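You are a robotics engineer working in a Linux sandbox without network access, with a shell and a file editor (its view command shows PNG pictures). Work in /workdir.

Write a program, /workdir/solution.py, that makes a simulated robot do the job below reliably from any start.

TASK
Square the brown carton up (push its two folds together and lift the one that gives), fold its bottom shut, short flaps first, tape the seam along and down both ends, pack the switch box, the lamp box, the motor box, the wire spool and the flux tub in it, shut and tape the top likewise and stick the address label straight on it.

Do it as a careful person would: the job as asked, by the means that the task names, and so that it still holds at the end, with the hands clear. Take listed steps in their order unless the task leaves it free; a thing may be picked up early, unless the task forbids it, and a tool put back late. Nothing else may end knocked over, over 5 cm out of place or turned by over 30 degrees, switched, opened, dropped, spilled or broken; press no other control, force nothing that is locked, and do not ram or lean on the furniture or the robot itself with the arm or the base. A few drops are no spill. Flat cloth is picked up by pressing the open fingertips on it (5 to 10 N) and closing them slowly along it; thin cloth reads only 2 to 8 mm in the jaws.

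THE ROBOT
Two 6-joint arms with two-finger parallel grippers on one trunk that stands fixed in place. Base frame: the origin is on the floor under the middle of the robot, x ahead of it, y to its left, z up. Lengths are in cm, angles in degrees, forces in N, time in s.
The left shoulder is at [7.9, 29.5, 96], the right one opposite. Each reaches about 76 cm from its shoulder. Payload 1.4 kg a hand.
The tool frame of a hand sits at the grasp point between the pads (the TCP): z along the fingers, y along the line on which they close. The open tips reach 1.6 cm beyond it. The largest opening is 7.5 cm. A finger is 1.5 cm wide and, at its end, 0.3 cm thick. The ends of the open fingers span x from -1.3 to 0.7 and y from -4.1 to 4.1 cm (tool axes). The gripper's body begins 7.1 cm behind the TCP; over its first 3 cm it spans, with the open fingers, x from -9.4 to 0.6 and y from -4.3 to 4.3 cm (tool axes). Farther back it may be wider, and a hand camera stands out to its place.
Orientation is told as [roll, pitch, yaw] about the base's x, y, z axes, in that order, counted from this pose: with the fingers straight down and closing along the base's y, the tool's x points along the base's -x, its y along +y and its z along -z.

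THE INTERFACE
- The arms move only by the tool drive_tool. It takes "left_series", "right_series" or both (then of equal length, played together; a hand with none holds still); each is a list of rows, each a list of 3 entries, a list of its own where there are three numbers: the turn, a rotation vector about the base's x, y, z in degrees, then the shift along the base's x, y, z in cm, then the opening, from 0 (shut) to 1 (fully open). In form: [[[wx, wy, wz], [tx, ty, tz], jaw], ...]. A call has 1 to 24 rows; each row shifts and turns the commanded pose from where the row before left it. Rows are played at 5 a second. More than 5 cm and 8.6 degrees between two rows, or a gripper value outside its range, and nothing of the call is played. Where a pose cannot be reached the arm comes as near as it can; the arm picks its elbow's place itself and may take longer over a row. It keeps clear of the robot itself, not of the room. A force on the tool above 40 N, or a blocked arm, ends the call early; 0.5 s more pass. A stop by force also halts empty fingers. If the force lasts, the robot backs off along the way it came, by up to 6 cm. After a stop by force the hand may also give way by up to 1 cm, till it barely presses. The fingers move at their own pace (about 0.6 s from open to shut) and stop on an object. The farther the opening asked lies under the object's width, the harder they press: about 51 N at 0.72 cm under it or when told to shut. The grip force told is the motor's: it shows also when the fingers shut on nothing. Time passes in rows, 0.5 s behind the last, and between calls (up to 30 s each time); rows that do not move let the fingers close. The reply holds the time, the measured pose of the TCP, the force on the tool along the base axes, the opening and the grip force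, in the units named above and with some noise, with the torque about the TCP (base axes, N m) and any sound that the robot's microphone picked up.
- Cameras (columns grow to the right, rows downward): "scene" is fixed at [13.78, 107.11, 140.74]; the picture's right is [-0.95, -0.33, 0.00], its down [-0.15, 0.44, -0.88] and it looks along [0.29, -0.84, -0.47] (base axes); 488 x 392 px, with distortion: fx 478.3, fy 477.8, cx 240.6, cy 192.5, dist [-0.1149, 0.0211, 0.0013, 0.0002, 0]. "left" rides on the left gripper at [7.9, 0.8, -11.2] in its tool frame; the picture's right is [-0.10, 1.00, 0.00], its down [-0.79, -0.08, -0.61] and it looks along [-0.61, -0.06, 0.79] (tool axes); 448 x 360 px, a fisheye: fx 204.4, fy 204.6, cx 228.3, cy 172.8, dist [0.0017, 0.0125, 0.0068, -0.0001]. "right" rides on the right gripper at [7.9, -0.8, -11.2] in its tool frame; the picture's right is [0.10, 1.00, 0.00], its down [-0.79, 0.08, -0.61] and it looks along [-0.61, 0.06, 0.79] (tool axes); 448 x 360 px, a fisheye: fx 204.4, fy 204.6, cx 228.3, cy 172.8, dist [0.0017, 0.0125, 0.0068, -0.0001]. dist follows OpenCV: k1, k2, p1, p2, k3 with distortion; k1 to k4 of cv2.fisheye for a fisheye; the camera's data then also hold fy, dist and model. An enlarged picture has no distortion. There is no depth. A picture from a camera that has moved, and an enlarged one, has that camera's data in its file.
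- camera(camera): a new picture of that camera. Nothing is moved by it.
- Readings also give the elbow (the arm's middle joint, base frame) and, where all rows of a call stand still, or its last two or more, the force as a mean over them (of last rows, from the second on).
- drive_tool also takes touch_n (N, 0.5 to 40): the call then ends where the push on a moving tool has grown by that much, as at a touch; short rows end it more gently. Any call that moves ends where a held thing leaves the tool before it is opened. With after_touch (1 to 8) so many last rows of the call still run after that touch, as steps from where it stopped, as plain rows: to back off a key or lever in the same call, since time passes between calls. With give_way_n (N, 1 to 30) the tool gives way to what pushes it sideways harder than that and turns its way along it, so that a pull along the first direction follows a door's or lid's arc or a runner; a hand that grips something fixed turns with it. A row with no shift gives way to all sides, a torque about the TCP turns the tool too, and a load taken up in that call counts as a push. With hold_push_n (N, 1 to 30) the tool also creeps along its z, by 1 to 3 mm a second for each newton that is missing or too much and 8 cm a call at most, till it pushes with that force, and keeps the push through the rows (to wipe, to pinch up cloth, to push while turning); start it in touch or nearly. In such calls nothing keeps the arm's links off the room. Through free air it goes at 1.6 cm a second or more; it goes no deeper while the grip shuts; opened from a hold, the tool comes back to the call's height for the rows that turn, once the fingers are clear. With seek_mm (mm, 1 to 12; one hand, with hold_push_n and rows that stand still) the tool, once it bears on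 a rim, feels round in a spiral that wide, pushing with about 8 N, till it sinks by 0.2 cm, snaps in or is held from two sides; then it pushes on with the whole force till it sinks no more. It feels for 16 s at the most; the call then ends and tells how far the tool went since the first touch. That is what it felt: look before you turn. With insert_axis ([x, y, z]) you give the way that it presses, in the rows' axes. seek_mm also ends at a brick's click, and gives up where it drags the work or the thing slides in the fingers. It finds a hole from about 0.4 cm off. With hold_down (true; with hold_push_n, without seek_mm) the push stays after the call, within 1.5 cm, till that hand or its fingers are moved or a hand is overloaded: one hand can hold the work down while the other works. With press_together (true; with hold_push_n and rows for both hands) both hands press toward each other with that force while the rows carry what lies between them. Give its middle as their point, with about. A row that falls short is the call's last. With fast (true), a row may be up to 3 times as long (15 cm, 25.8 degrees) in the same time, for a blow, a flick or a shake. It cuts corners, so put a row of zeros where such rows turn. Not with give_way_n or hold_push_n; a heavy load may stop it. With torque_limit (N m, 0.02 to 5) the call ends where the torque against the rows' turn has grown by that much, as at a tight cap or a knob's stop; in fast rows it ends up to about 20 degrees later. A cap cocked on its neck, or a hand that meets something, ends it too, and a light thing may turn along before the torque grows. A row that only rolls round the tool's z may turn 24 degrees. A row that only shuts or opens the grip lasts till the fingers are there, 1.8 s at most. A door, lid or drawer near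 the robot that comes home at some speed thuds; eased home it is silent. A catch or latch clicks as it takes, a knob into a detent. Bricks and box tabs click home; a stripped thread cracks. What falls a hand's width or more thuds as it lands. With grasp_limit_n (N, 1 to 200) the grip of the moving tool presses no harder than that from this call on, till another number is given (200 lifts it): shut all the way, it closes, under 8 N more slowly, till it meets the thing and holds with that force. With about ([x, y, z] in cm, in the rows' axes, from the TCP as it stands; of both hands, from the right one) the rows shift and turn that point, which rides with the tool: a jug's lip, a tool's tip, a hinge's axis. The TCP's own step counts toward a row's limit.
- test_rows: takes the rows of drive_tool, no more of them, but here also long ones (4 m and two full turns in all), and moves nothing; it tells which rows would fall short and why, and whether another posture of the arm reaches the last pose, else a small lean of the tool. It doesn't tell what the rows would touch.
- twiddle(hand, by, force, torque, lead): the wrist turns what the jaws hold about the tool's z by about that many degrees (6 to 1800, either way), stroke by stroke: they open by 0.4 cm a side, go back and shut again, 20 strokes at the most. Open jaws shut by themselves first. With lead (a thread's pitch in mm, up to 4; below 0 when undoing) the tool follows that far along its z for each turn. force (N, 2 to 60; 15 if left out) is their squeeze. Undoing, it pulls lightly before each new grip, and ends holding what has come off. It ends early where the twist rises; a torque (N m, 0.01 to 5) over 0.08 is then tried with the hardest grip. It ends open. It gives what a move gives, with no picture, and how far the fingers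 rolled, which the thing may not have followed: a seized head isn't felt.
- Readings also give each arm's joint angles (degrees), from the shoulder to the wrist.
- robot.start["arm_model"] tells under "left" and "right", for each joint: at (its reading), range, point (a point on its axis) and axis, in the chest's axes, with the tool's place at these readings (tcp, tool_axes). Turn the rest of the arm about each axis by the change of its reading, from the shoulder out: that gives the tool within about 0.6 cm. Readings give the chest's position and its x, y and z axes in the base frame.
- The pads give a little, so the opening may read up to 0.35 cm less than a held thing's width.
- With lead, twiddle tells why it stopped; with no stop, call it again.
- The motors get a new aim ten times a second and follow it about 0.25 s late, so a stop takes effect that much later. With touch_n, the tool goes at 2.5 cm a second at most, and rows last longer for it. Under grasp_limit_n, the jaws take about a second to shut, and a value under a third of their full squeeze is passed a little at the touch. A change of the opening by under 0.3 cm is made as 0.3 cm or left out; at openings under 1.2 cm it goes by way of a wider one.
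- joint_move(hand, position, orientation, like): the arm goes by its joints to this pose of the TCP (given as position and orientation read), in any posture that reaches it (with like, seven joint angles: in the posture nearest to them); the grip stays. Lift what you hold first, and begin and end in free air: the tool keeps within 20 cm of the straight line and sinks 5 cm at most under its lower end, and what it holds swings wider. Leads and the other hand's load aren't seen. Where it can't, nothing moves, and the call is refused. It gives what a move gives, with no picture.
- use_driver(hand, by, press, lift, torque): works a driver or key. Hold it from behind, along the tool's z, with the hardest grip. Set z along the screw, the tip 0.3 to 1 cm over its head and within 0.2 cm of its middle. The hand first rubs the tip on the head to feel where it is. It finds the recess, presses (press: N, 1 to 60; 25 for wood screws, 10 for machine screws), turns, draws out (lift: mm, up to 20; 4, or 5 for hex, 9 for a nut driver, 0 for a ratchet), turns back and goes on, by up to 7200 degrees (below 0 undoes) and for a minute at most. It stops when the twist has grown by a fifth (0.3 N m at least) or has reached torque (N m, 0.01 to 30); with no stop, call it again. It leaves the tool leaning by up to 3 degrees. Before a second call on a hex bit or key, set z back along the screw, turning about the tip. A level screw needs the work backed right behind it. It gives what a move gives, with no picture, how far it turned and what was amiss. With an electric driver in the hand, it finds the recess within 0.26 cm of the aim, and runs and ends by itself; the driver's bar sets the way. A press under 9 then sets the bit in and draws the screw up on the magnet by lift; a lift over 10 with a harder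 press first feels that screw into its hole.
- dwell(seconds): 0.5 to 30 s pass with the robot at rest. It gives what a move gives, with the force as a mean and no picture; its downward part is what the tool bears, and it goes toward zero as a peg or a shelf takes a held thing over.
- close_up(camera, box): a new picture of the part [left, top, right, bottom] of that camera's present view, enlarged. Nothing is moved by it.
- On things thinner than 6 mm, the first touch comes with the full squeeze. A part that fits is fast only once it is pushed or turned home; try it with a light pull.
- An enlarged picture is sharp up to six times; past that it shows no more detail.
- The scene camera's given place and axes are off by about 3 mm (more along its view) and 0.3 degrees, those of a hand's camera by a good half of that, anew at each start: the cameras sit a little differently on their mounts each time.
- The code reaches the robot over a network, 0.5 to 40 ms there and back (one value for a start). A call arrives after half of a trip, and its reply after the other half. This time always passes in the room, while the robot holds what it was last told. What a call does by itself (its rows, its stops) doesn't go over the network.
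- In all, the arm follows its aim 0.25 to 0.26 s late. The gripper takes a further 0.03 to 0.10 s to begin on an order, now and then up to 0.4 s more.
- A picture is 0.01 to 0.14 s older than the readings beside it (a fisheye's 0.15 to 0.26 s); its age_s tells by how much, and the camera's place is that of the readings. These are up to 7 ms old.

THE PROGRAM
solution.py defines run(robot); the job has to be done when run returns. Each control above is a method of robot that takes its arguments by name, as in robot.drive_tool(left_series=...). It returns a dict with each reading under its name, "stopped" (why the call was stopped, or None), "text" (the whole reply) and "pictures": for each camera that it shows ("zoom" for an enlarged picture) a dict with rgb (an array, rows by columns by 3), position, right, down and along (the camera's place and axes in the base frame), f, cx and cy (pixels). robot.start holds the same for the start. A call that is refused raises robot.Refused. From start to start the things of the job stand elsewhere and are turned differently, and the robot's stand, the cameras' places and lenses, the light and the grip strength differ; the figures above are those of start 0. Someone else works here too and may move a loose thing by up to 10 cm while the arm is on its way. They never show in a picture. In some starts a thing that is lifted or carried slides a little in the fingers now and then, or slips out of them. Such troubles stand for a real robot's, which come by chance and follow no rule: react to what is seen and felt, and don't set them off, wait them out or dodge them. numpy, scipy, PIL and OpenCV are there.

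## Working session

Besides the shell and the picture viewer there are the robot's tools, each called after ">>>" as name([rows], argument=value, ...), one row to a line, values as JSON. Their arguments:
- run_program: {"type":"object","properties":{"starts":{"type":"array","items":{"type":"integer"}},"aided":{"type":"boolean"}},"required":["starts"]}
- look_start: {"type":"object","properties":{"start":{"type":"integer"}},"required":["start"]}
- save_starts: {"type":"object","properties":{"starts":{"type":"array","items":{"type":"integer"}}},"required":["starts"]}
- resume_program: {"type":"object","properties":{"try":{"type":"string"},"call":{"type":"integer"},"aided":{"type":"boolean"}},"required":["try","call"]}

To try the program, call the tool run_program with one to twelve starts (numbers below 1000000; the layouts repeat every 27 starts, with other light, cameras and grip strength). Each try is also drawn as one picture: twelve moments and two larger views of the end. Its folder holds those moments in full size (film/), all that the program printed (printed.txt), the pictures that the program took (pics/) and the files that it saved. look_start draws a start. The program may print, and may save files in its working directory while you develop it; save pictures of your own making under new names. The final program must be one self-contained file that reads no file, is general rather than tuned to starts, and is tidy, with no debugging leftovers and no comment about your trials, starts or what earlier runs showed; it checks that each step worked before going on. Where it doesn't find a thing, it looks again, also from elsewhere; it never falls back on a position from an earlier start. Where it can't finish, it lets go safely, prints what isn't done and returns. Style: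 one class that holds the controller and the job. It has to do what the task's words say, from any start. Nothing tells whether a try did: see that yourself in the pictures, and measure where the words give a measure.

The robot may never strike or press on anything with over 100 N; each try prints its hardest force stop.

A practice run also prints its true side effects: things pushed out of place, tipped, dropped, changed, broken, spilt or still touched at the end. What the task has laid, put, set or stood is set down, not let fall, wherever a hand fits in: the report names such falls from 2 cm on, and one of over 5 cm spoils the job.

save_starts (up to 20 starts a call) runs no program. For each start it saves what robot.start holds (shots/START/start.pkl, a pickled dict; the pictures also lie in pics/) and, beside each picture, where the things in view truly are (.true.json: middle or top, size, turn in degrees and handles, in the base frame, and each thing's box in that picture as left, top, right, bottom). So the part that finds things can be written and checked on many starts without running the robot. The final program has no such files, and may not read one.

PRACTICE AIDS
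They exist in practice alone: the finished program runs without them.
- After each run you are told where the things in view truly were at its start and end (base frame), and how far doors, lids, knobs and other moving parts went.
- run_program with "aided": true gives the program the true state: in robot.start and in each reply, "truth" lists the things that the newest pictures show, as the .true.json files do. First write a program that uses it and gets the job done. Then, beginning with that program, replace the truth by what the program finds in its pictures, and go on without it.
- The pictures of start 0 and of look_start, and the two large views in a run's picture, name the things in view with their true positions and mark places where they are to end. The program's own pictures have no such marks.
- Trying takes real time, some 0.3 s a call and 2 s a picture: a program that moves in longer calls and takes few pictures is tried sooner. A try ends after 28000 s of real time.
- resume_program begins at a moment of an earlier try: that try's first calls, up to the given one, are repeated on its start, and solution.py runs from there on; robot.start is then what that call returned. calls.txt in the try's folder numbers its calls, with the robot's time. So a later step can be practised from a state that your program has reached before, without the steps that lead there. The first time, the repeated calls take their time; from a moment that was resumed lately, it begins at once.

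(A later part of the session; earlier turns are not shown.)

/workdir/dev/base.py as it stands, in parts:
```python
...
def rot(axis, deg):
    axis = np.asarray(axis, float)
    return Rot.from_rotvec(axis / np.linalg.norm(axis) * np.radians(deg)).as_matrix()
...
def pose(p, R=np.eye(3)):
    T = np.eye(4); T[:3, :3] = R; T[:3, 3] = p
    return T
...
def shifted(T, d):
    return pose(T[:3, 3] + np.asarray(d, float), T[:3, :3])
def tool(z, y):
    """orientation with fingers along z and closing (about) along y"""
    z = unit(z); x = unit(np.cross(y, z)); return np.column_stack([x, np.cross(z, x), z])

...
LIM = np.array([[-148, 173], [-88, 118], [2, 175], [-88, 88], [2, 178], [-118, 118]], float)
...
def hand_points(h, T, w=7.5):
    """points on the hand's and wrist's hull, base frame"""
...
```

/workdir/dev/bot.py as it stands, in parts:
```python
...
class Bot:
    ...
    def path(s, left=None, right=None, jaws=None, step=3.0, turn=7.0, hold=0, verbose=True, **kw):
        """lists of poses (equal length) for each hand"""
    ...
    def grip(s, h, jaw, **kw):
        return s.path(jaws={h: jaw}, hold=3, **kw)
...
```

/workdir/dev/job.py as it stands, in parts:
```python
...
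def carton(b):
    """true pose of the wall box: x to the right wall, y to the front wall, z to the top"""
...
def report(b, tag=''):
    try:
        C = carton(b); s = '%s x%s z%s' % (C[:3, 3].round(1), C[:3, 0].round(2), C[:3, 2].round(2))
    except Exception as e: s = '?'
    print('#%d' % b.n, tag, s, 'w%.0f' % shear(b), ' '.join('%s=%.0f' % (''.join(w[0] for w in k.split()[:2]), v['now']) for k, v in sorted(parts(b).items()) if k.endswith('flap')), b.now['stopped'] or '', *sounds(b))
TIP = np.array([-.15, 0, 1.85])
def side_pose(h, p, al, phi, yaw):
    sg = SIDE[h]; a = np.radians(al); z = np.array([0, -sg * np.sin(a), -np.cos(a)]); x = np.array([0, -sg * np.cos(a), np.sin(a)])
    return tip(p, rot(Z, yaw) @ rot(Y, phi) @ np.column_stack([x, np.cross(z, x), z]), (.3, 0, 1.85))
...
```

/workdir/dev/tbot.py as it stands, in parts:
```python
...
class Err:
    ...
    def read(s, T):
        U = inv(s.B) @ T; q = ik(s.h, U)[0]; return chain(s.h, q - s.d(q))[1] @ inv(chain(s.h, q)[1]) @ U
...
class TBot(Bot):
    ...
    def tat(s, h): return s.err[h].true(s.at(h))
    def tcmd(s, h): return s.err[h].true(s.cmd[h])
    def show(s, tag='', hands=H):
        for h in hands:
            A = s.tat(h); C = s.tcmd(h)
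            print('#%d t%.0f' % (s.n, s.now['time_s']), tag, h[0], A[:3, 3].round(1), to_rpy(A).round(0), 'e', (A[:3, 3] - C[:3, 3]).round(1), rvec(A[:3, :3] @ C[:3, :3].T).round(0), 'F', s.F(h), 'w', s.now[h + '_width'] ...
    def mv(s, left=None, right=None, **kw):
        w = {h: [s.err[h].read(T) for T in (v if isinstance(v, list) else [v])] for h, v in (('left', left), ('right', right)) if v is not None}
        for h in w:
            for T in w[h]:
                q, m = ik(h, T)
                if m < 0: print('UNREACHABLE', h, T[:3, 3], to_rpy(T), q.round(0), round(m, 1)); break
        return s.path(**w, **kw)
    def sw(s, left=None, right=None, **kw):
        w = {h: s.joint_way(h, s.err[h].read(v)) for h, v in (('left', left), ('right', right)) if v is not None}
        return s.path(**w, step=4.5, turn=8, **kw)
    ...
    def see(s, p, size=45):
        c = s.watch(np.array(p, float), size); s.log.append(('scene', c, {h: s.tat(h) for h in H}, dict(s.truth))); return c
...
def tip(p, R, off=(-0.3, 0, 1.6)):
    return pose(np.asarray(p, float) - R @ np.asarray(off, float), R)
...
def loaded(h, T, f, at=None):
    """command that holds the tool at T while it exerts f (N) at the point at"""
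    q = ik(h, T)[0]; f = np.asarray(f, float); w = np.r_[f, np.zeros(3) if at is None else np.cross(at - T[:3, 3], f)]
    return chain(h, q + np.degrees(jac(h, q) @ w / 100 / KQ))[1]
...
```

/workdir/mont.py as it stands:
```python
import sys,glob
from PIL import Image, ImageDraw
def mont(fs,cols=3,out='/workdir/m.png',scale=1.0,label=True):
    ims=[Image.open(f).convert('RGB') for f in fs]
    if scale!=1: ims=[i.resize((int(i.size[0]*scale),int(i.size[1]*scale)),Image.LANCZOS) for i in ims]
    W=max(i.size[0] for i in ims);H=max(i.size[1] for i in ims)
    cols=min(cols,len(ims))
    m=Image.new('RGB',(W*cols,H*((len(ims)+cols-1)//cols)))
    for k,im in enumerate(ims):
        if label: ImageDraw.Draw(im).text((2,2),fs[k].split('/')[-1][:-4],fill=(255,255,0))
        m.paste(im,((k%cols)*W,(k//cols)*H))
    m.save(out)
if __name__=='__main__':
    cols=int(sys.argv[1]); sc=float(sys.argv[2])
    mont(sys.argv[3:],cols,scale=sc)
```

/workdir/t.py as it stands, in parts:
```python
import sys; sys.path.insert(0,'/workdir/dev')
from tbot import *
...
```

>>> resume_program(try="027_start1", call=36, aided=true)

```text
start 1: the program ran to its end; ended at 75 s after 13 calls; force stops 0; side effects: parcel goods was pushed out of place; parcel gun was pushed out of place; picture: runs/031_start1/film.png
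truly, at the start (base frame, cm): brown carton middle [52.3, 15.6, 74.2], turned -91.0 degrees; switch box middle [48.6, 40.3, 75.6], turned -82.0 degrees; brown carton inside top [47.3, 15.6, 81.8], turned -91.0 degrees; lamp box middle [56.7, 44.7, 75.7], turned 7.0 degrees; motor box middle [56.8, 37.1, 76.1], turned 2.0 degrees; wire spool middle [40.8, 43.7, 75.8], turned 95.0 degrees; flux tub middle [41.6, 35.7, 76.3], turned -85.0 degrees; address label middle [60.3, -36.1, 81.5], turned -87.0 degrees; brown carton back bottom flap middle [42.8, 0.7, 75.1], turned to 0.0 degrees (shut 90.0, open 0.0); brown carton front bottom flap middle [42.9, 15.7, 74.2], turned to 0.0 degrees (shut 90.0, open 0.0); brown carton left bottom flap middle [43.3, 18.7, 74.8], turned to 0.0 degrees (shut 90.0, open 0.0); brown carton back wall middle [52.1, 0.6, 75.1], turned to 178.0 degrees (shut 90.0, open 0.0); brown carton left wall middle [52.3, 18.6, 74.8], turned to 2.0 degrees (shut 90.0, open 0.0); order tray middle [49.1, 40.3, 74.6], turned -85.0 degrees; blue tape gun middle [51.7, -18.1, 76.9], turned 11.0 degrees; brown carton back top flap middle [61.5, 0.5, 75.1], turned to 0.0 degrees (shut 90.0, open 0.0)
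truly, at the end (base frame, cm): brown carton middle [42.6, 20.2, 74.2], turned -87.0 degrees; switch box middle [48.7, 51.7, 75.6], turned -81.0 degrees; brown carton inside top [37.7, 20.0, 81.8], turned -87.0 degrees; lamp box middle [56.6, 58.8, 75.7], turned 5.0 degrees; motor box middle [56.1, 54.8, 76.1], turned 3.0 degrees; wire spool middle [40.9, 54.9, 75.8], turned 96.0 degrees; flux tub middle [41.7, 47.5, 76.3], turned -73.0 degrees; address label middle [60.3, -36.1, 81.5], turned -87.0 degrees; brown carton back wall middle [43.0, 11.8, 87.0], turned to 124.0 degrees (shut 90.0, open 0.0); brown carton back bottom flap middle [33.6, 11.4, 87.0], turned to 0.0 degrees (shut 90.0, open 0.0); brown carton left wall middle [42.3, 26.7, 80.7], turned to 56.0 degrees (shut 90.0, open 0.0); brown carton left bottom flap middle [33.3, 26.3, 80.7], turned to 0.0 degrees (shut 90.0, open 0.0); brown carton back top flap middle [52.4, 12.3, 87.0], turned to 0.0 degrees (shut 90.0, open 0.0); brown carton left top flap middle [51.3, 27.1, 80.7], turned to 0.0 degrees (shut 90.0, open 0.0); brown carton front bottom flap middle [33.2, 19.8, 74.2], turned to 0.2 degrees (shut 90.0, open 0.0); brown carton right wall middle [43.3, 5.4, 80.5], turned to 56.0 degrees (shut 90.0, open 0.0)
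truly, parts that move: brown carton back bottom flap turns from 90 (shut) to 0 (open) degrees: 0 at the start, 0 to 0 on the way, 0 at the end; brown carton front bottom flap turns from 90 (shut) to 0 (open) degrees: 0 at the start, 0 to 0.2 on the way, 0.2 at the end; brown carton left bottom flap turns from 90 (shut) to 0 (open) degrees: 0 at the start, 0 to 0 on the way, 0 at the end; brown carton back wall turns from 90 (shut) to 0 (open) degrees: 178 at the start, 45 to 178 on the way, 124 at the end; brown carton left wall turns from 90 (shut) to 0 (open) degrees: 2 at the start, 2 to 135 on the way, 56 at the end; brown carton back top flap turns from 90 (shut) to 0 (open) degrees: 0 at the start, 0 to 0 on the way, 0 at the end; brown carton right wall turns from 90 (shut) to 0 (open) degrees: 116.6 at the start, 52.4 to 135 on the way, 56 at the end; brown carton right bottom flap turns from 90 (shut) to 0 (open) degrees: 0 at the start, 0 to 0 on the way, 0 at the end
#3  [44.5 12.6 81.9] x[ 0.01 -1.   -0.  ] z[1.   0.01 0.  ] w85 bb=0 bt=0 lb=0 lt=0 rb=0 rt=0 
#5 beside [44.5 12.6 81.9] x[ 0.01 -1.   -0.  ] z[1.   0.01 0.  ] w85 bb=0 bt=0 lb=0 lt=0 rb=0 rt=0 
#6 squeezed [44.3 12.6 81.9] x[ 0.03 -1.    0.  ] z[ 1.    0.03 -0.  ] w88 bb=0 bt=0 lb=0 lt=0 rb=0 rt=0 
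#6 t64  l [43.2 24.8 83.9] [-70.  20.  45.] e [0.9 1.4 0.2] [ 3. -1.  2.] F [-0.5  4.6 -1.2] w 6.4 
#6 t64  r [43.4  0.9 84.5] [ 42. -51.   0.] e [ 0.8 -2.2 -1.1] [-3.  1. -4.] F [-0.4 -5.5 -0.5] w 0.0 
#7 half [43.  10.5 81.6] x[ 0.01 -1.   -0.  ] z[ 1.    0.01 -0.  ] w73 bb=0 bt=0 lb=0 lt=0 rb=0 rt=0 
#9 turned [43.   9.8 81.3] x[ 0.01 -1.   -0.  ] z[1.   0.01 0.  ] w67 bb=0 bt=0 lb=0 lt=0 rb=0 rt=0 
#10 down [43.1  9.4 81.1] x[ 0.01 -1.   -0.  ] z[ 1.    0.01 -0.  ] w63 bb=0 bt=0 lb=0 lt=0 rb=0 rt=0 
#10 t72  l [43.  14.3 91.1] [ 41.  48. 120.] e [ 0.5 -0.7  2.9] [-4. -2.  0.] F [ 0.7 -1.6  5.5] w 6.4 
#10 t72  r [41.8 -6.  89.6] [45.  4.  2.] e [0.1 0.  0.4] [ 0. -1.  0.] F [-0.1  0.7  0.7] w 0.0 
#11 free [42.9 15.5 80.3] x[ 0.04 -1.   -0.01] z[1.   0.04 0.  ] w52 bb=0 bt=0 fb=0 lb=0 lt=0 
UNREACHABLE left [39.49 21.64 94.33] [ 38.03  42.12 118.13] [-11.  39.  87.  91.  47.  77.] -2.6
   SHORT ['left hand out of reach, approached as far as the arm can: row 3 (row 3: joint 4 at its end (1 is at the shoulder); short by 2.3 cm and 0.0 degrees)']
#13  [42.8 16.  80.6] x[ 0.05 -1.   -0.01] z[1.   0.05 0.  ] w56 bb=0 bt=0 fb=0 lb=0 lt=0
```

```bash
cd /workdir; P=runs/031_start1; python3 mont.py 3 1.1 $(ls $P/pics/*zoom.png | tail -3) $(ls $P/film/*.png | sed -n '6p;7p;8p')
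```

```text
(no output)
```

View /workdir/m.png

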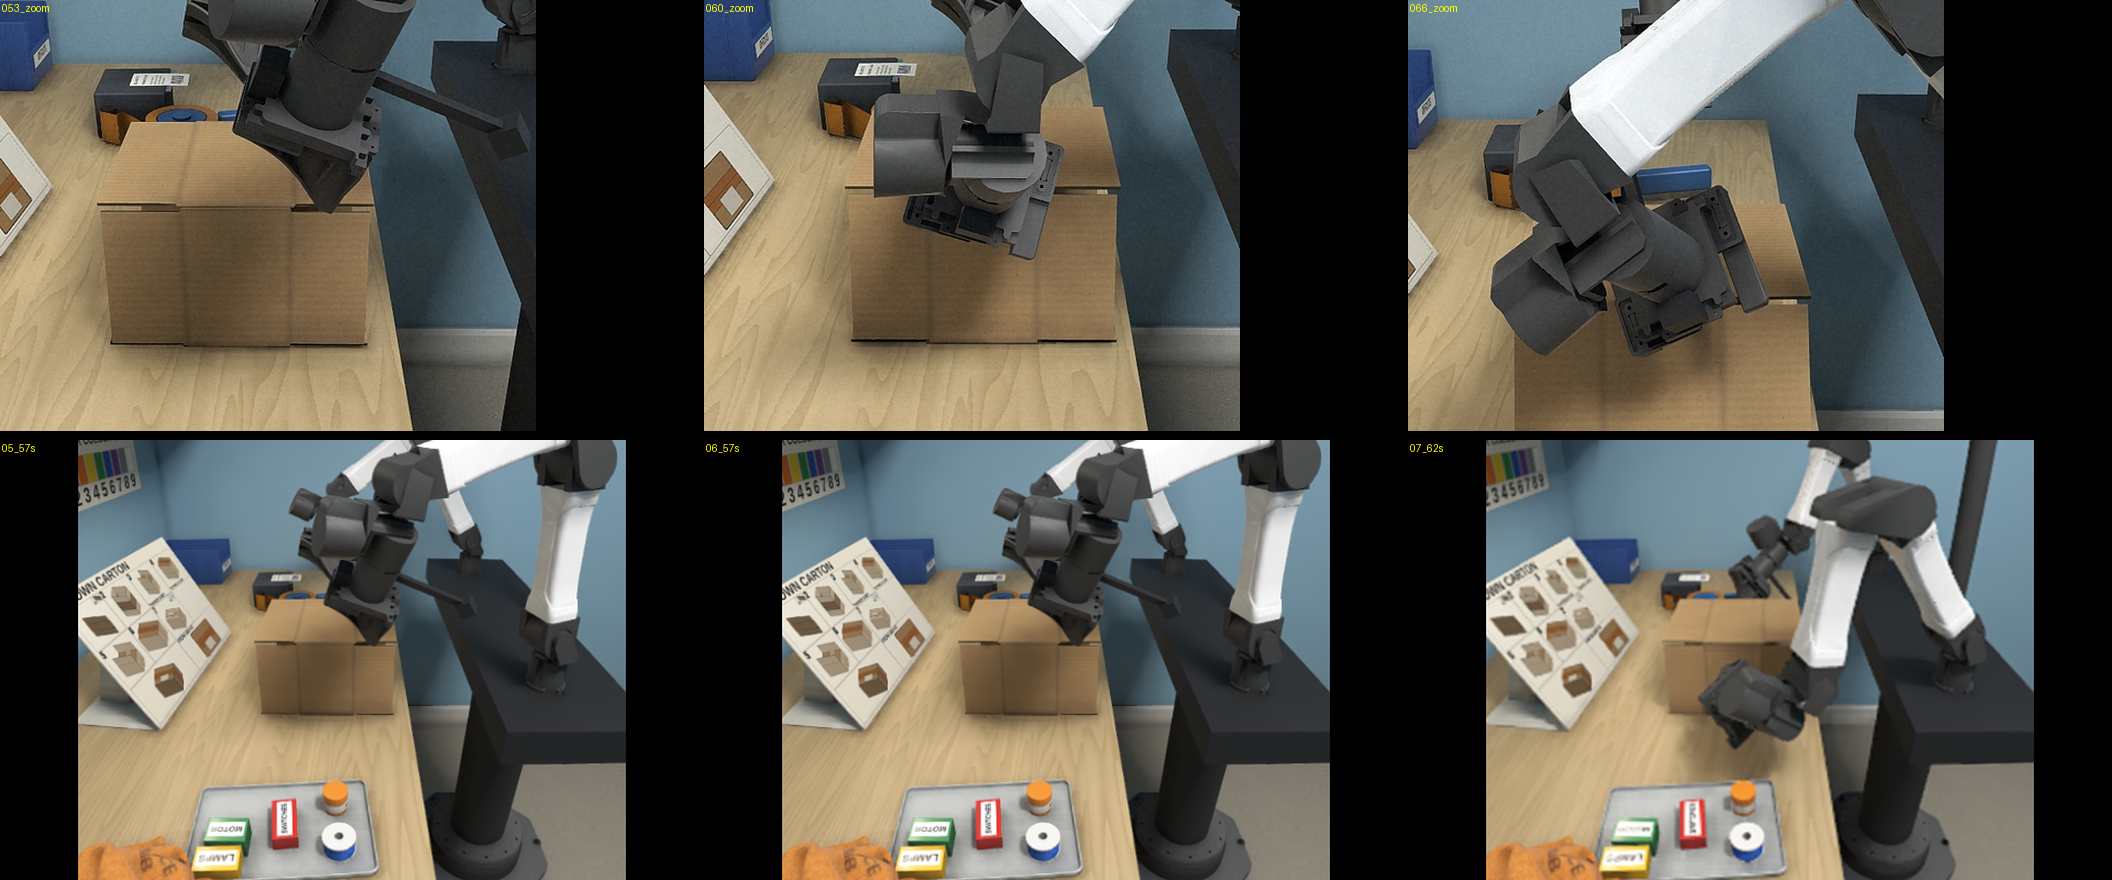

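```bash
cd /workdir; tail -14 runs/031_start1/calls.txt; cat > solution.py <<'EOF'
import sys; sys.path.insert(0,'/workdir/dev')
from job import *
def run(robot):
    b=TBot(robot,1); b.see([42,8,80],60); report(b)
    C=carton(b); c=C[:3,3]; a=-C[:3,0]
    def hands(dz,f):
        p=c+Z*dz
        L=side_pose('left',p+a*10.85,48,-62,0); Rr=tip(p-a*10.85,rot(Y,-50)@rpy(40,0,0),TIP)
        b.mv(left=loaded('left',L,-a*f,p+a*10.85),right=loaded('right',Rr,a*f,p-a*10.85),step=.5,hold=2,verbose=False)
        report(b,'F%d dz%.1f'%(f,dz)); print('     ',(app(b.tat('left'),[.3,0,1.85])-c).round(1),(app(b.tat('right'),TIP)-c).round(1),b.now['left_mean force'],b.now['right_mean force'])
    for F in (6,12):
        for dz in (0,1,2,3,4,0): hands(dz,F)
EOF
```

```text
36 52.6 s drive_tool
37 56.8 s drive_tool
38 56.8 s camera
39 56.9 s close_up
40 61.0 s drive_tool
41 62.2 s drive_tool
42 64.3 s drive_tool
43 67.5 s drive_tool
44 67.5 s close_up
45 70.7 s drive_tool
46 72.1 s drive_tool
47 74.0 s drive_tool
48 75.2 s drive_tool
49 75.2 s close_up
```

>>> resume_program(try="031_start1", call=41, aided=true)

```text
start 1: the program ran to its end; ended at 86 s after 14 calls; force stops 0; side effects: parcel goods was pushed out of place; parcel gun was pushed out of place; parcel right is still touched; parcel left is still touched; picture: runs/032_start1/film.png
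truly, at the start (base frame, cm): brown carton middle [52.3, 15.6, 74.2], turned -91.0 degrees; switch box middle [48.6, 40.3, 75.6], turned -82.0 degrees; brown carton inside top [47.3, 15.6, 81.8], turned -91.0 degrees; lamp box middle [56.7, 44.7, 75.7], turned 7.0 degrees; motor box middle [56.8, 37.1, 76.1], turned 2.0 degrees; wire spool middle [40.8, 43.7, 75.8], turned 95.0 degrees; flux tub middle [41.6, 35.7, 76.3], turned -85.0 degrees; address label middle [60.3, -36.1, 81.5], turned -87.0 degrees; brown carton back bottom flap middle [42.8, 0.7, 75.1], turned to 0.0 degrees (shut 90.0, open 0.0); brown carton front bottom flap middle [42.9, 15.7, 74.2], turned to 0.0 degrees (shut 90.0, open 0.0); brown carton left bottom flap middle [43.3, 18.7, 74.8], turned to 0.0 degrees (shut 90.0, open 0.0); brown carton back wall middle [52.1, 0.6, 75.1], turned to 178.0 degrees (shut 90.0, open 0.0); brown carton left wall middle [52.3, 18.6, 74.8], turned to 2.0 degrees (shut 90.0, open 0.0); order tray middle [49.1, 40.3, 74.6], turned -85.0 degrees; blue tape gun middle [51.7, -18.1, 76.9], turned 11.0 degrees; brown carton back top flap middle [61.5, 0.5, 75.1], turned to 0.0 degrees (shut 90.0, open 0.0)
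truly, at the end (base frame, cm): brown carton middle [45.8, 13.4, 75.0], turned -82.0 degrees; switch box middle [48.7, 51.7, 75.6], turned -81.0 degrees; lamp box middle [56.6, 58.8, 75.7], turned 5.0 degrees; motor box middle [56.1, 54.8, 76.1], turned 3.0 degrees; wire spool middle [40.9, 54.9, 75.8], turned 96.0 degrees; flux tub middle [41.7, 47.5, 76.3], turned -73.0 degrees; address label middle [60.3, -36.1, 81.5], turned -87.0 degrees; brown carton right wall middle [47.5, 1.8, 83.5], turned to 77.5 degrees (shut 90.0, open 0.0); brown carton left wall middle [44.4, 22.9, 81.8], turned to 77.5 degrees (shut 90.0, open 0.0); brown carton right bottom flap middle [38.6, 0.5, 83.4], turned to 0.0 degrees (shut 90.0, open 0.0); brown carton left bottom flap middle [35.5, 21.6, 81.8], turned to 0.0 degrees (shut 90.0, open 0.0); brown carton left top flap middle [53.3, 24.2, 81.8], turned to 0.0 degrees (shut 90.0, open 0.0); brown carton right top flap middle [56.4, 3.2, 83.4], turned to 0.0 degrees (shut 90.0, open 0.0); brown carton back wall middle [46.1, 11.4, 90.2], turned to 102.5 degrees (shut 90.0, open 0.0); brown carton back bottom flap middle [36.8, 10.0, 90.2], turned to 0.0 degrees (shut 90.0, open 0.0); brown carton back top flap middle [55.4, 12.7, 90.2], turned to 0.0 degrees (shut 90.0, open 0.0)
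truly, parts that move: brown carton back bottom flap turns from 90 (shut) to 0 (open) degrees: 0 at the start, 0 to 0 on the way, 0 at the end; brown carton front bottom flap turns from 90 (shut) to 0 (open) degrees: 0 at the start, 0 to 0.2 on the way, 0.2 at the end; brown carton left bottom flap turns from 90 (shut) to 0 (open) degrees: 0 at the start, 0 to 0 on the way, 0 at the end; brown carton back wall turns from 90 (shut) to 0 (open) degrees: 178 at the start, 90.5 to 178 on the way, 102.5 at the end; brown carton left wall turns from 90 (shut) to 0 (open) degrees: 2 at the start, 2 to 89.5 on the way, 77.5 at the end; brown carton back top flap turns from 90 (shut) to 0 (open) degrees: 0 at the start, 0 to 0 on the way, 0 at the end; brown carton right wall turns from 90 (shut) to 0 (open) degrees: 84.8 at the start, 72.4 to 89.5 on the way, 77.5 at the end; brown carton right bottom flap turns from 90 (shut) to 0 (open) degrees: 0 at the start, 0 to 0 on the way, 0 at the end
#2  [44.5 12.6 81.9] x[ 0.01 -1.   -0.  ] z[1.   0.01 0.  ] w85 bb=0 bt=0 lb=0 lt=0 rb=0 rt=0 
#3 F6 dz0.0 [45.  12.7 81.9] x[ 0.04 -1.   -0.  ] z[1.   0.04 0.  ] w90 bb=0 fb=0 lb=0 lt=0 rb=0 rt=0 
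      [-0.3 10.7  0.8] [  0.3 -10.3   1.1] [-2.13, 6.41, 4.12] [-1.8, -7.65, 1.67]
#4 F6 dz1.0 [44.7 12.5 81.9] x[ 0.04 -1.    0.  ] z[ 1.    0.04 -0.  ] w90 bb=0 fb=0 lb=0 lt=0 rb=0 rt=0 
      [-0.5 10.6  0.8] [  0.1 -10.5   1.2] [1.11, 4.78, -3.35] [0.28, -4.67, -2.59]
#5 F6 dz2.0 [44.6 12.4 82.2] x[ 0.03 -1.    0.03] z[1.   0.03 0.  ] w88 bb=0 bt=0 lb=0 lt=0 rb=0 rt=0 
      [-0.4 10.5  1.8] [ -0.2 -10.6   1.9] [0.58, 4.15, -1.87] [0.74, -4.86, -1.63]
#6 F6 dz3.0 [44.6 12.4 82.7] x[ 0.03 -1.    0.08] z[1.   0.03 0.  ] w84 bb=0 bt=0 lb=0 lt=0 rb=0 rt=0 
      [-0.3 10.4  2.7] [ -0.1 -10.5   3. ] [0.28, 5.09, -2.39] [1.35, -4.82, -1.67]
#7 F6 dz4.0 [44.6 12.5 83.4] x[ 0.03 -0.99  0.14] z[ 1.    0.03 -0.  ] w81 bb=0 bt=0 lb=0 lt=0 rb=0 rt=0 
      [-0.4 10.4  3.7] [ -0.  -10.4   4.2] [1.06, 5.23, -2.36] [0.96, -4.77, -1.68]
#8 F6 dz0.0 [44.9 12.5 81.9] x[ 0.05 -1.   -0.  ] z[ 1.    0.05 -0.  ] w89 bb=0 fb=0 lb=0 lt=0 rb=0 rt=0 
      [-0.3 10.5 -0. ] [  0.4 -10.5   1. ] [-0.85, 5.93, 2.05] [-1.62, -7.0, 3.22]
#9 F12 dz0.0 [44.9 12.6 81.9] x[ 0.05 -1.   -0.  ] z[1.   0.05 0.  ] w89 bb=0 fb=0 lb=0 lt=0 rb=0 rt=0 
      [-0.3 10.5 -0.1] [  0.4 -10.3   1.1] [-0.18, 11.58, -0.1] [-0.86, -12.34, 0.92]
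#10 F12 dz1.0 [44.8 12.5 81.9] x[ 0.04 -1.    0.01] z[1.   0.04 0.  ] w89 bb=0 bt=0 lb=0 lt=0 rb=0 rt=0 
      [-0.5 10.3  0.7] [  0.1 -10.4   1.3] [0.98, 10.25, -2.29] [1.64, -10.12, -2.58]
#11 F12 dz2.0 [44.8 12.5 82.5] x[ 0.03 -1.    0.06] z[1.   0.03 0.  ] w86 bb=0 bt=0 lb=0 lt=0 rb=0 rt=0 
      [-0.4 10.3  1.7] [  0.1 -10.4   2.4] [0.64, 10.69, -1.87] [0.01, -10.55, -1.98]
#12 F12 dz3.0 [44.9 12.6 83.2] x[ 0.05 -0.99  0.13] z[1.   0.05 0.  ] w81 bb=0 bt=0 lb=0 lt=0 rb=0 rt=0 
      [-0.4 10.3  2.7] [  0.3 -10.2   3.9] [1.22, 9.76, -2.39] [0.01, -11.3, -1.15]
#13 F12 dz4.0 [45.2 12.8 84.4] x[ 0.08 -0.97  0.24] z[ 1.    0.08 -0.  ] w72 bb=0 bt=0 lb=0 lt=0 rb=0 rt=0 
      [-0.5 10.1  3.7] [ 0.9 -9.9  6.2] [0.01, 10.07, -1.37] [0.82, -10.4, 0.25]
#14 F12 dz0.0 [46.  12.4 82.6] x[ 0.15 -0.99  0.08] z[0.99 0.15 0.  ] w78 bb=0 bt=0 lb=0 lt=0 rb=0 rt=0 
      [-0.6  9.9  2.7] [  2.4 -10.5   2.6] [-1.95, 10.08, 9.24] [2.6, -11.62, 1.85]
```

```bash
cd /workdir; cat >> dev/job.py <<'EOF'
def pivot(b, at, way, F=7, roll=58, loud=True):
    """squeeze the short walls at (forward, up) from the middle; way: list of (dx, z, pitch)"""
    C = carton(b); ax = C[:3, 0] * np.sign(C[1, 0]); yaw = np.degrees(np.arctan2(ax[1], ax[0])) - 90; c = C[:3, 3]; f = rot(Z, yaw) @ X
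    p0 = c + f * at[0] + Z * at[1]
    def hands(p, pitch, gap, F):
        out = []
        for h in H:
            sg = SIDE[h]; q = p + ax * sg * (10.85 + gap)
            out.append(loaded(h, tip(q, rot(Z, yaw) @ rot(Y, pitch) @ rpy(-sg * roll, 0, 0), TIP), -sg * ax * F + Z * .5 * (F > 0), q))
        return out
    def go(*ks, **kw):
        w = [hands(*k) for k in ks]; b.mv(left=[a for a, _ in w], right=[a for _, a in w], verbose=False, **kw)
    def tell(tag):
        report(b, tag)
        if loud: print('      tips', *[app(inv(carton(b)), app(b.tat(h), TIP)).round(1) for h in H])
    pt = way[0][2]; L, R = hands(p0, pt, 3, 0); b.sw(left=shifted(L, [0, 0, 8]), right=shifted(R, [0, 0, 8]), jaws={'left': 0, 'right': 0}, verbose=False)
    go((p0, pt, 2.5, 0)); go((p0, pt, 0, 0), (p0, pt, 0, F), step=1); tell('squeezed')
    for dx, z, pt in way:
        p = np.r_[(p0 + f * dx)[:2], 74 + z]; go((p, pt, 0, F), step=1.2, turn=4); tell('%.0f %.1f' % (dx, z))
    go((p, pt, 0, 0), (p, pt, 3, 0), step=1); tell('free')
    go((p + Z * 5 - f * 3, pt - 10, 7, 0))
EOF
cat > solution.py <<'EOF'
import sys; sys.path.insert(0,'/workdir/dev')
from job import *
def run(robot):
    b=TBot(robot,1); b.see([42,8,80],60); report(b)
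    pivot(b,(-3.7,-3),[(0,8,-45),(0.5,12,-40),(1.5,15,-35),(2.5,17,-30),(3,18.5,-20),(3,18.5,-15),(3,16.2,-15)]); b.see([42,4,86],55); report(b)
EOF
```

```text
(no output)
```

>>> resume_program(try="031_start1", call=37, aided=true)

```text
start 1: the program ran to its end; ended at 75 s after 15 calls; force stops 0; side effects: parcel goods was pushed out of place; parcel gun was pushed out of place; picture: runs/033_start1/film.png
truly, at the start (base frame, cm): brown carton middle [52.3, 15.6, 74.2], turned -91.0 degrees; switch box middle [48.6, 40.3, 75.6], turned -82.0 degrees; brown carton inside top [47.3, 15.6, 81.8], turned -91.0 degrees; lamp box middle [56.7, 44.7, 75.7], turned 7.0 degrees; motor box middle [56.8, 37.1, 76.1], turned 2.0 degrees; wire spool middle [40.8, 43.7, 75.8], turned 95.0 degrees; flux tub middle [41.6, 35.7, 76.3], turned -85.0 degrees; address label middle [60.3, -36.1, 81.5], turned -87.0 degrees; brown carton back bottom flap middle [42.8, 0.7, 75.1], turned to 0.0 degrees (shut 90.0, open 0.0); brown carton front bottom flap middle [42.9, 15.7, 74.2], turned to 0.0 degrees (shut 90.0, open 0.0); brown carton left bottom flap middle [43.3, 18.7, 74.8], turned to 0.0 degrees (shut 90.0, open 0.0); brown carton back wall middle [52.1, 0.6, 75.1], turned to 178.0 degrees (shut 90.0, open 0.0); brown carton left wall middle [52.3, 18.6, 74.8], turned to 2.0 degrees (shut 90.0, open 0.0); order tray middle [49.1, 40.3, 74.6], turned -85.0 degrees; blue tape gun middle [51.7, -18.1, 76.9], turned 11.0 degrees; brown carton back top flap middle [61.5, 0.5, 75.1], turned to 0.0 degrees (shut 90.0, open 0.0)
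truly, at the end (base frame, cm): brown carton middle [46.7, 19.0, 74.2], turned -89.0 degrees; switch box middle [48.7, 51.7, 75.6], turned -81.0 degrees; brown carton inside top [41.7, 18.9, 81.8], turned -89.0 degrees; lamp box middle [56.6, 58.8, 75.7], turned 5.0 degrees; motor box middle [56.1, 54.8, 76.1], turned 3.0 degrees; wire spool middle [40.9, 54.9, 75.8], turned 96.0 degrees; flux tub middle [41.7, 47.5, 76.3], turned -73.0 degrees; address label middle [60.3, -36.1, 81.5], turned -87.0 degrees; brown carton left bottom flap middle [37.6, 27.1, 81.5], turned to 0.0 degrees (shut 90.0, open 0.0); brown carton left wall middle [46.6, 27.2, 81.5], turned to 70.8 degrees (shut 90.0, open 0.0); brown carton right bottom flap middle [37.9, 5.7, 81.4], turned to 0.0 degrees (shut 90.0, open 0.0); brown carton back bottom flap middle [37.4, 13.9, 88.7], turned to 0.0 degrees (shut 90.0, open 0.0); brown carton back wall middle [46.7, 14.1, 88.7], turned to 109.2 degrees (shut 90.0, open 0.0); brown carton right wall middle [46.9, 5.9, 81.4], turned to 70.8 degrees (shut 90.0, open 0.0); brown carton left top flap middle [55.6, 27.3, 81.5], turned to 0.0 degrees (shut 90.0, open 0.0); brown carton right top flap middle [55.9, 6.0, 81.4], turned to 0.0 degrees (shut 90.0, open 0.0)
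truly, parts that move: brown carton back bottom flap turns from 90 (shut) to 0 (open) degrees: 0 at the start, 0 to 0 on the way, 0 at the end; brown carton front bottom flap turns from 90 (shut) to 0 (open) degrees: 0 at the start, 0 to 0.2 on the way, 0.2 at the end; brown carton left bottom flap turns from 90 (shut) to 0 (open) degrees: 0 at the start, 0 to 0 on the way, 0 at the end; brown carton back wall turns from 90 (shut) to 0 (open) degrees: 178 at the start, 95.2 to 178 on the way, 109.2 at the end; brown carton left wall turns from 90 (shut) to 0 (open) degrees: 2 at the start, 2 to 84.8 on the way, 70.8 at the end; brown carton back top flap turns from 90 (shut) to 0 (open) degrees: 0 at the start, 0 to 0 on the way, 0 at the end; brown carton right wall turns from 90 (shut) to 0 (open) degrees: 84.8 at the start, 57.6 to 84.8 on the way, 70.8 at the end; brown carton right bottom flap turns from 90 (shut) to 0 (open) degrees: 0 at the start, 0 to 0 on the way, 0 at the end
#2  [44.5 12.6 81.9] x[ 0.01 -1.   -0.  ] z[1.   0.01 0.  ] w85 bb=0 bt=0 lb=0 lt=0 rb=0 rt=0 
#5 squeezed [45.2 11.9 84. ] x[ 0.08 -0.97  0.22] z[ 1.    0.08 -0.  ] w65 bb=0 fb=0 lb=0 lt=0 rb=0 rt=0 
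      tips [-11.4   1.9  -4.5] [ 7.9  5.8 -5.4]
#6 0 8.0 [45.  12.5 85.3] x[ 0.09 -0.94  0.34] z[1.  0.1 0. ] w59 bb=0 fb=0 lb=0 lt=0 rb=0 
      tips [-10.   -0.9  -4.5] [ 7.8  4.5 -5.4]
#7 0 12.0 [45.1 13.3 85.2] x[ 0.06 -0.94  0.33] z[1.   0.07 0.  ] w58 bb=0 fb=0 lb=0 lt=0 rb=0 rt=0 
      tips [-7.6 -4.6 -4.4] [ 9.9  1.1 -5.4]
#8 2 15.0 [46.7 16.5 81.5] x[ 0.02 -1.   -0.  ] z[1.   0.02 0.  ] w71 bb=0 bt=0 fb=0 lb=0 rb=0 
      tips [-4.9 -8.6 -5.4] [13.  -9.  -5.5]
#9 2 17.0 [46.7 16.6 81.5] x[ 0.02 -1.   -0.  ] z[1.   0.02 0.  ] w71 bb=0 bt=0 lb=0 lt=0 rb=0 
      tips [ -4.7 -11.   -4.4] [ 12.7 -11.5  -4.6]
#10 3 18.5 [46.7 16.6 81.5] x[ 0.02 -1.   -0.  ] z[1.   0.02 0.  ] w71 bb=0 bt=0 lb=0 lt=0 rb=0 
      tips [ -4.7 -12.6  -3.6] [ 12.9 -13.1  -4. ]
#11 3 18.5 [46.7 16.6 81.5] x[ 0.02 -1.   -0.  ] z[1.   0.02 0.  ] w71 bb=0 bt=0 lb=0 lt=0 rb=0 
      tips [ -4.8 -12.6  -3.5] [ 12.8 -13.1  -3.9]
#12 3 16.2 [46.7 16.6 81.5] x[ 0.02 -1.   -0.  ] z[1.   0.02 0.  ] w71 bb=0 bt=0 lb=0 lt=0 rb=0 
      tips [ -4.7 -10.5  -3.5] [ 12.7 -10.9  -3.9]
#13 free [46.7 16.5 81.5] x[ 0.01 -1.   -0.  ] z[1.   0.01 0.  ] w71 bb=0 lb=0 lt=0 rb=0 rt=0 
      tips [-9.7 -9.  -2.9] [17.8 -8.8 -2.9]
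#15  [46.7 16.5 81.5] x[ 0.01 -1.   -0.  ] z[1.   0.01 0.  ] w71 bb=0 lb=0 lt=0 rb=0 rt=0
```

```bash
cd /workdir; cat > t.py <<'EOF'
import sys; sys.path.insert(0,'/workdir/dev')
from job import *
for h in H:
 for sgn in (1,-1):
  for ga in (15,30,45):
    sg=SIDE[h]; R=tool(rot(Z,-sg*ga)@X,Z*sgn)
    s='%s %d ga%d start:'%(h,sgn,ga)
    for dn in (0,15,30):
        s+=' dn%d'%dn
        for x in (40,46):
            for y in (2,10):
                T=pose([x-12.5,y,89.5],rot(Y,dn)@R); s+=' %3.0f'%ik(h,T)[1]
    s+=' | end'
    for yaw in (-45,0,25,45):
        T=pose(np.array([42,4,101])+rot(Z,yaw)@X*7.7,rot(Z,yaw)@rot(Y,90)@R); s+=' %3.0f'%ik(h,T)[1]
    T=pose([40-10.5,6,89.5],rot(Y,20)@R); P=hand_points(h,T); print(s,'minx',P[:,0].min().round(0),P[P[:,0]<15][:,2].min().round(0) if (P[:,0]<15).any() else '')
EOF
python3 t.py
```

```text
left 1 ga15 start: dn0 -15 -37 -12 -30 dn15  27   8  30  12 dn30  34  16  37  19 | end -27 -18  -9  -6 minx 10.0 92.0
left 1 ga30 start: dn0 -26 -56 -21 -43 dn15  15  -3  14   1 dn30  20   4  25  10 | end -31  -7  10  22 minx 10.0 92.0
left 1 ga45 start: dn0 -37 -76 -28 -52 dn15  -3 -33   1 -13 dn30  10  -5  17   4 | end -35   6  30  46 minx 11.0 92.0
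left -1 ga15 start: dn0 -37 -76 -28 -52 dn15   5  -9  12  -3 dn30 -10  -1   0   6 | end -30 -14 -19 -40 minx 12.0 92.0
left -1 ga30 start: dn0 -45 -84 -32 -51 dn15  -6 -44   0 -13 dn30   2  -7   8   4 | end -32   8 -18 -40 minx 13.0 92.0
left -1 ga45 start: dn0 -45 -71 -29 -40 dn15 -19 -40  -5 -12 dn30   4  -5  12   8 | end -35   8 -21 -42 minx 13.0 92.0
right 1 ga15 start: dn0 -25  -7 -19  -4 dn15   2  -1  10   6 dn30 -13 -18  -3  -9 | end -50 -13 -32 -44 minx 12.0 92.0
right 1 ga30 start: dn0 -32 -13 -23  -8 dn15   3  10   7  13 dn30  -1  -5   5   0 | end -50  -2 -26 -45 minx 13.0 92.0
right 1 ga45 start: dn0 -34 -15 -22  -8 dn15  -9   5  -0  11 dn30   5   2   9   5 | end -51  -4 -20 -45 minx 13.0 92.0
right -1 ga15 start: dn0  -7   8  -4  10 dn15  26  25  35  32 dn30  38  36  45  42 | end -13 -33 -41 -44 minx 10.0 92.0
right -1 ga30 start: dn0 -16   0 -12   3 dn15  22  34  20  32 dn30  29  48  33  52 | end  10 -19 -35 -46 minx 10.0 92.0
right -1 ga45 start: dn0 -25  -7 -19  -4 dn15   5  18   7  19 dn30  18  37  24  42 | end  35  -3 -29 -47 minx 12.0 92.0
```

```bash
cd /workdir; cat >> dev/job.py <<'EOF'
def stand(b, goal, yaw1=45, length=13.1):
    """pinch the upper long flap of the lying carton and stand it up"""
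    C = carton(b); ax = C[:3, 0] * np.sign(C[1, 0]); yaw = np.degrees(np.arctan2(ax[1], ax[0])) - 90; c = C[:3, 3]
    K = pose([c[0], c[1], 74 + 7.85], rot(Z, yaw)); R = tool(rot(Z, -35) @ X, Z); P = np.array([-11.5, 0, 7.67])
    g = lambda dn, back=0: pose(P - rot(Y, dn) @ X * back, rot(Y, dn) @ R)
    b.sw(left=K @ g(25, 6), right=pose([34, -24, 96], rpy(0, -20, 0)), jaws={'left': .7}, verbose=False)
    b.mv(left=K @ g(25), step=1.5, verbose=False); report(b, 'at flap'); b.show(hands=['left']); b.grip('left', 0); report(b, 'pinched')
    def at(s, lift):
        Rr = rot(Z, yaw + (yaw1 - yaw) * s) @ rot(Y, 90 * s); z = 74 + 7.85 * np.cos(np.radians(90 * s)) + length * np.sin(np.radians(90 * s)) + lift
        return pose(np.r_[c[:2] + (np.array(goal) - c[:2]) * s, z], Rr) @ g(25 * (1 - s))
    for a in (0, .33, .66):
        b.mv(left=[at(s, 3 * s) for s in np.linspace(a, a + .34, 5)[1:]], verbose=False); report(b, 'lift %.1f' % a)
    b.see([goal[0], goal[1], 88], 55)
    b.mv(left=at(1, 0), step=.7, hold=1); report(b, 'down'); b.grip('left', .7, verbose=False); report(b, 'open')
    T = b.tcmd('left'); b.mv(left=shifted(T, -T[:3, 2] * 6), verbose=False); report(b, 'off')
EOF
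cat > solution.py <<'EOF'
import sys; sys.path.insert(0,'/workdir/dev')
from job import *
def run(robot):
    b=TBot(robot,1); b.see([42,8,80],60); report(b)
    stand(b,(43,4)); b.see([42,4,86],55); report(b)
EOF
```

```text
(no output)
```

>>> resume_program(try="031_start1", call=37, aided=true)

```text
start 1: the program crashed; ended at 57 s after 2 calls; force stops 0; side effects: parcel goods was pushed out of place; parcel gun was pushed out of place; picture: runs/034_start1/film.png
truly, at the start (base frame, cm): brown carton middle [52.3, 15.6, 74.2], turned -91.0 degrees; switch box middle [48.6, 40.3, 75.6], turned -82.0 degrees; brown carton inside top [47.3, 15.6, 81.8], turned -91.0 degrees; lamp box middle [56.7, 44.7, 75.7], turned 7.0 degrees; motor box middle [56.8, 37.1, 76.1], turned 2.0 degrees; wire spool middle [40.8, 43.7, 75.8], turned 95.0 degrees; flux tub middle [41.6, 35.7, 76.3], turned -85.0 degrees; address label middle [60.3, -36.1, 81.5], turned -87.0 degrees; brown carton back bottom flap middle [42.8, 0.7, 75.1], turned to 0.0 degrees (shut 90.0, open 0.0); brown carton front bottom flap middle [42.9, 15.7, 74.2], turned to 0.0 degrees (shut 90.0, open 0.0); brown carton left bottom flap middle [43.3, 18.7, 74.8], turned to 0.0 degrees (shut 90.0, open 0.0); brown carton back wall middle [52.1, 0.6, 75.1], turned to 178.0 degrees (shut 90.0, open 0.0); brown carton left wall middle [52.3, 18.6, 74.8], turned to 2.0 degrees (shut 90.0, open 0.0); order tray middle [49.1, 40.3, 74.6], turned -85.0 degrees; blue tape gun middle [51.7, -18.1, 76.9], turned 11.0 degrees; brown carton back top flap middle [61.5, 0.5, 75.1], turned to 0.0 degrees (shut 90.0, open 0.0)
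truly, at the end (base frame, cm): brown carton middle [44.5, 13.2, 74.2], turned -89.0 degrees; switch box middle [48.7, 51.7, 75.6], turned -81.0 degrees; lamp box middle [56.6, 58.8, 75.7], turned 5.0 degrees; motor box middle [56.1, 54.8, 76.1], turned 3.0 degrees; wire spool middle [40.9, 54.9, 75.8], turned 96.0 degrees; flux tub middle [41.7, 47.5, 76.3], turned -73.0 degrees; address label middle [60.3, -36.1, 81.5], turned -87.0 degrees; brown carton right wall middle [44.6, 1.9, 81.8], turned to 84.8 degrees (shut 90.0, open 0.0); brown carton right bottom flap middle [35.6, 1.8, 81.8], turned to 0.0 degrees (shut 90.0, open 0.0); brown carton right top flap middle [53.6, 2.0, 81.8], turned to 0.0 degrees (shut 90.0, open 0.0); brown carton left bottom flap middle [35.4, 23.2, 81.9], turned to 0.0 degrees (shut 90.0, open 0.0); brown carton back wall middle [44.5, 11.9, 89.5], turned to 95.2 degrees (shut 90.0, open 0.0); brown carton left wall middle [44.4, 23.2, 81.9], turned to 84.8 degrees (shut 90.0, open 0.0); brown carton back bottom flap middle [35.1, 11.8, 89.5], turned to 0.0 degrees (shut 90.0, open 0.0); brown carton back top flap middle [53.9, 12.0, 89.5], turned to 0.0 degrees (shut 90.0, open 0.0); brown carton left top flap middle [53.4, 23.3, 81.9], turned to 0.0 degrees (shut 90.0, open 0.0)
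truly, parts that move: brown carton back bottom flap turns from 90 (shut) to 0 (open) degrees: 0 at the start, 0 to 0 on the way, 0 at the end; brown carton front bottom flap turns from 90 (shut) to 0 (open) degrees: 0 at the start, 0 to 0 on the way, 0 at the end; brown carton left bottom flap turns from 90 (shut) to 0 (open) degrees: 0 at the start, 0 to 0 on the way, 0 at the end; brown carton back wall turns from 90 (shut) to 0 (open) degrees: 178 at the start, 95.2 to 178 on the way, 95.2 at the end; brown carton left wall turns from 90 (shut) to 0 (open) degrees: 2 at the start, 2 to 84.8 on the way, 84.8 at the end; brown carton back top flap turns from 90 (shut) to 0 (open) degrees: 0 at the start, 0 to 0 on the way, 0 at the end; brown carton right wall turns from 90 (shut) to 0 (open) degrees: 84.8 at the start, 84.8 to 84.8 on the way, 84.8 at the end; brown carton right bottom flap turns from 90 (shut) to 0 (open) degrees: 0 at the start, 0 to 0 on the way, 0 at the end
#2  [44.5 12.6 81.9] x[ 0.01 -1.   -0.  ] z[1.   0.01 0.  ] w85 bb=0 bt=0 lb=0 lt=0 rb=0 rt=0 
Traceback (most recent call last):
  File "solution.py", line 5, in run
    stand(b,(43,4)); b.see([42,4,86],55); report(b)
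    ~~~~~^^^^^^^^^^
  File "/workdir/dev/job.py", line 76, in stand
    b.sw(left=K @ g(25, 6), right=pose([34, -24, 96], rpy(0, -20, 0)), jaws={'left': .7}, verbose=False)
    ~~~~^^^^^^^^^^^^^^^^^^^^^^^^^^^^^^^^^^^^^^^^^^^^^^^^^^^^^^^^^^^^^^^^^^^^^^^^^^^^^^^^^^^^^^^^^^^^^^^^
  File "/workdir/dev/tbot.py", line 40, in sw
    w = {h: s.joint_way(h, s.err[h].read(v)) for h, v in (('left', left), ('right', right)) if v is not None}
            ~~~~~~~~~~~^^^^^^^^^^^^^^^^^^^^^
  File "/workdir/dev/bot.py", line 77, in joint_way
    assert m > 0, (h, b, m)
           ^^^^^
AssertionError: ('left', array([ 60.37, -34.78, 177.58, -31.85, 110.93, -66.2 ]), np.float64(-2.5799083790813597))
```

```bash
cd /workdir; python3 - <<'EOF'
s=open('dev/job.py').read()
s=s.replace("R = tool(rot(Z, -35) @ X, Z); P = np.array([-11.5, 0, 7.67])","R = tool(rot(Z, -28) @ X, Z); P = np.array([-11.5, -1, 7.67])").replace("g(25, 6)","g(30, 4.5)").replace("g(25)","g(30)").replace("g(25 * (1 - s))","g(30 * (1 - s))")
open('dev/job.py','w').write(s)
s=open('dev/bot.py').read()
s=s.replace("        assert m > 0, (h, b, m)\n","        if m < 0: print('SWING beyond limit', h, b.round(0), round(m, 1)); b = np.clip(b, LIM[:, 0] + 1, LIM[:, 1] - 1)\n")
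open('dev/bot.py','w').write(s)
EOF
```

```text
(no output)
```

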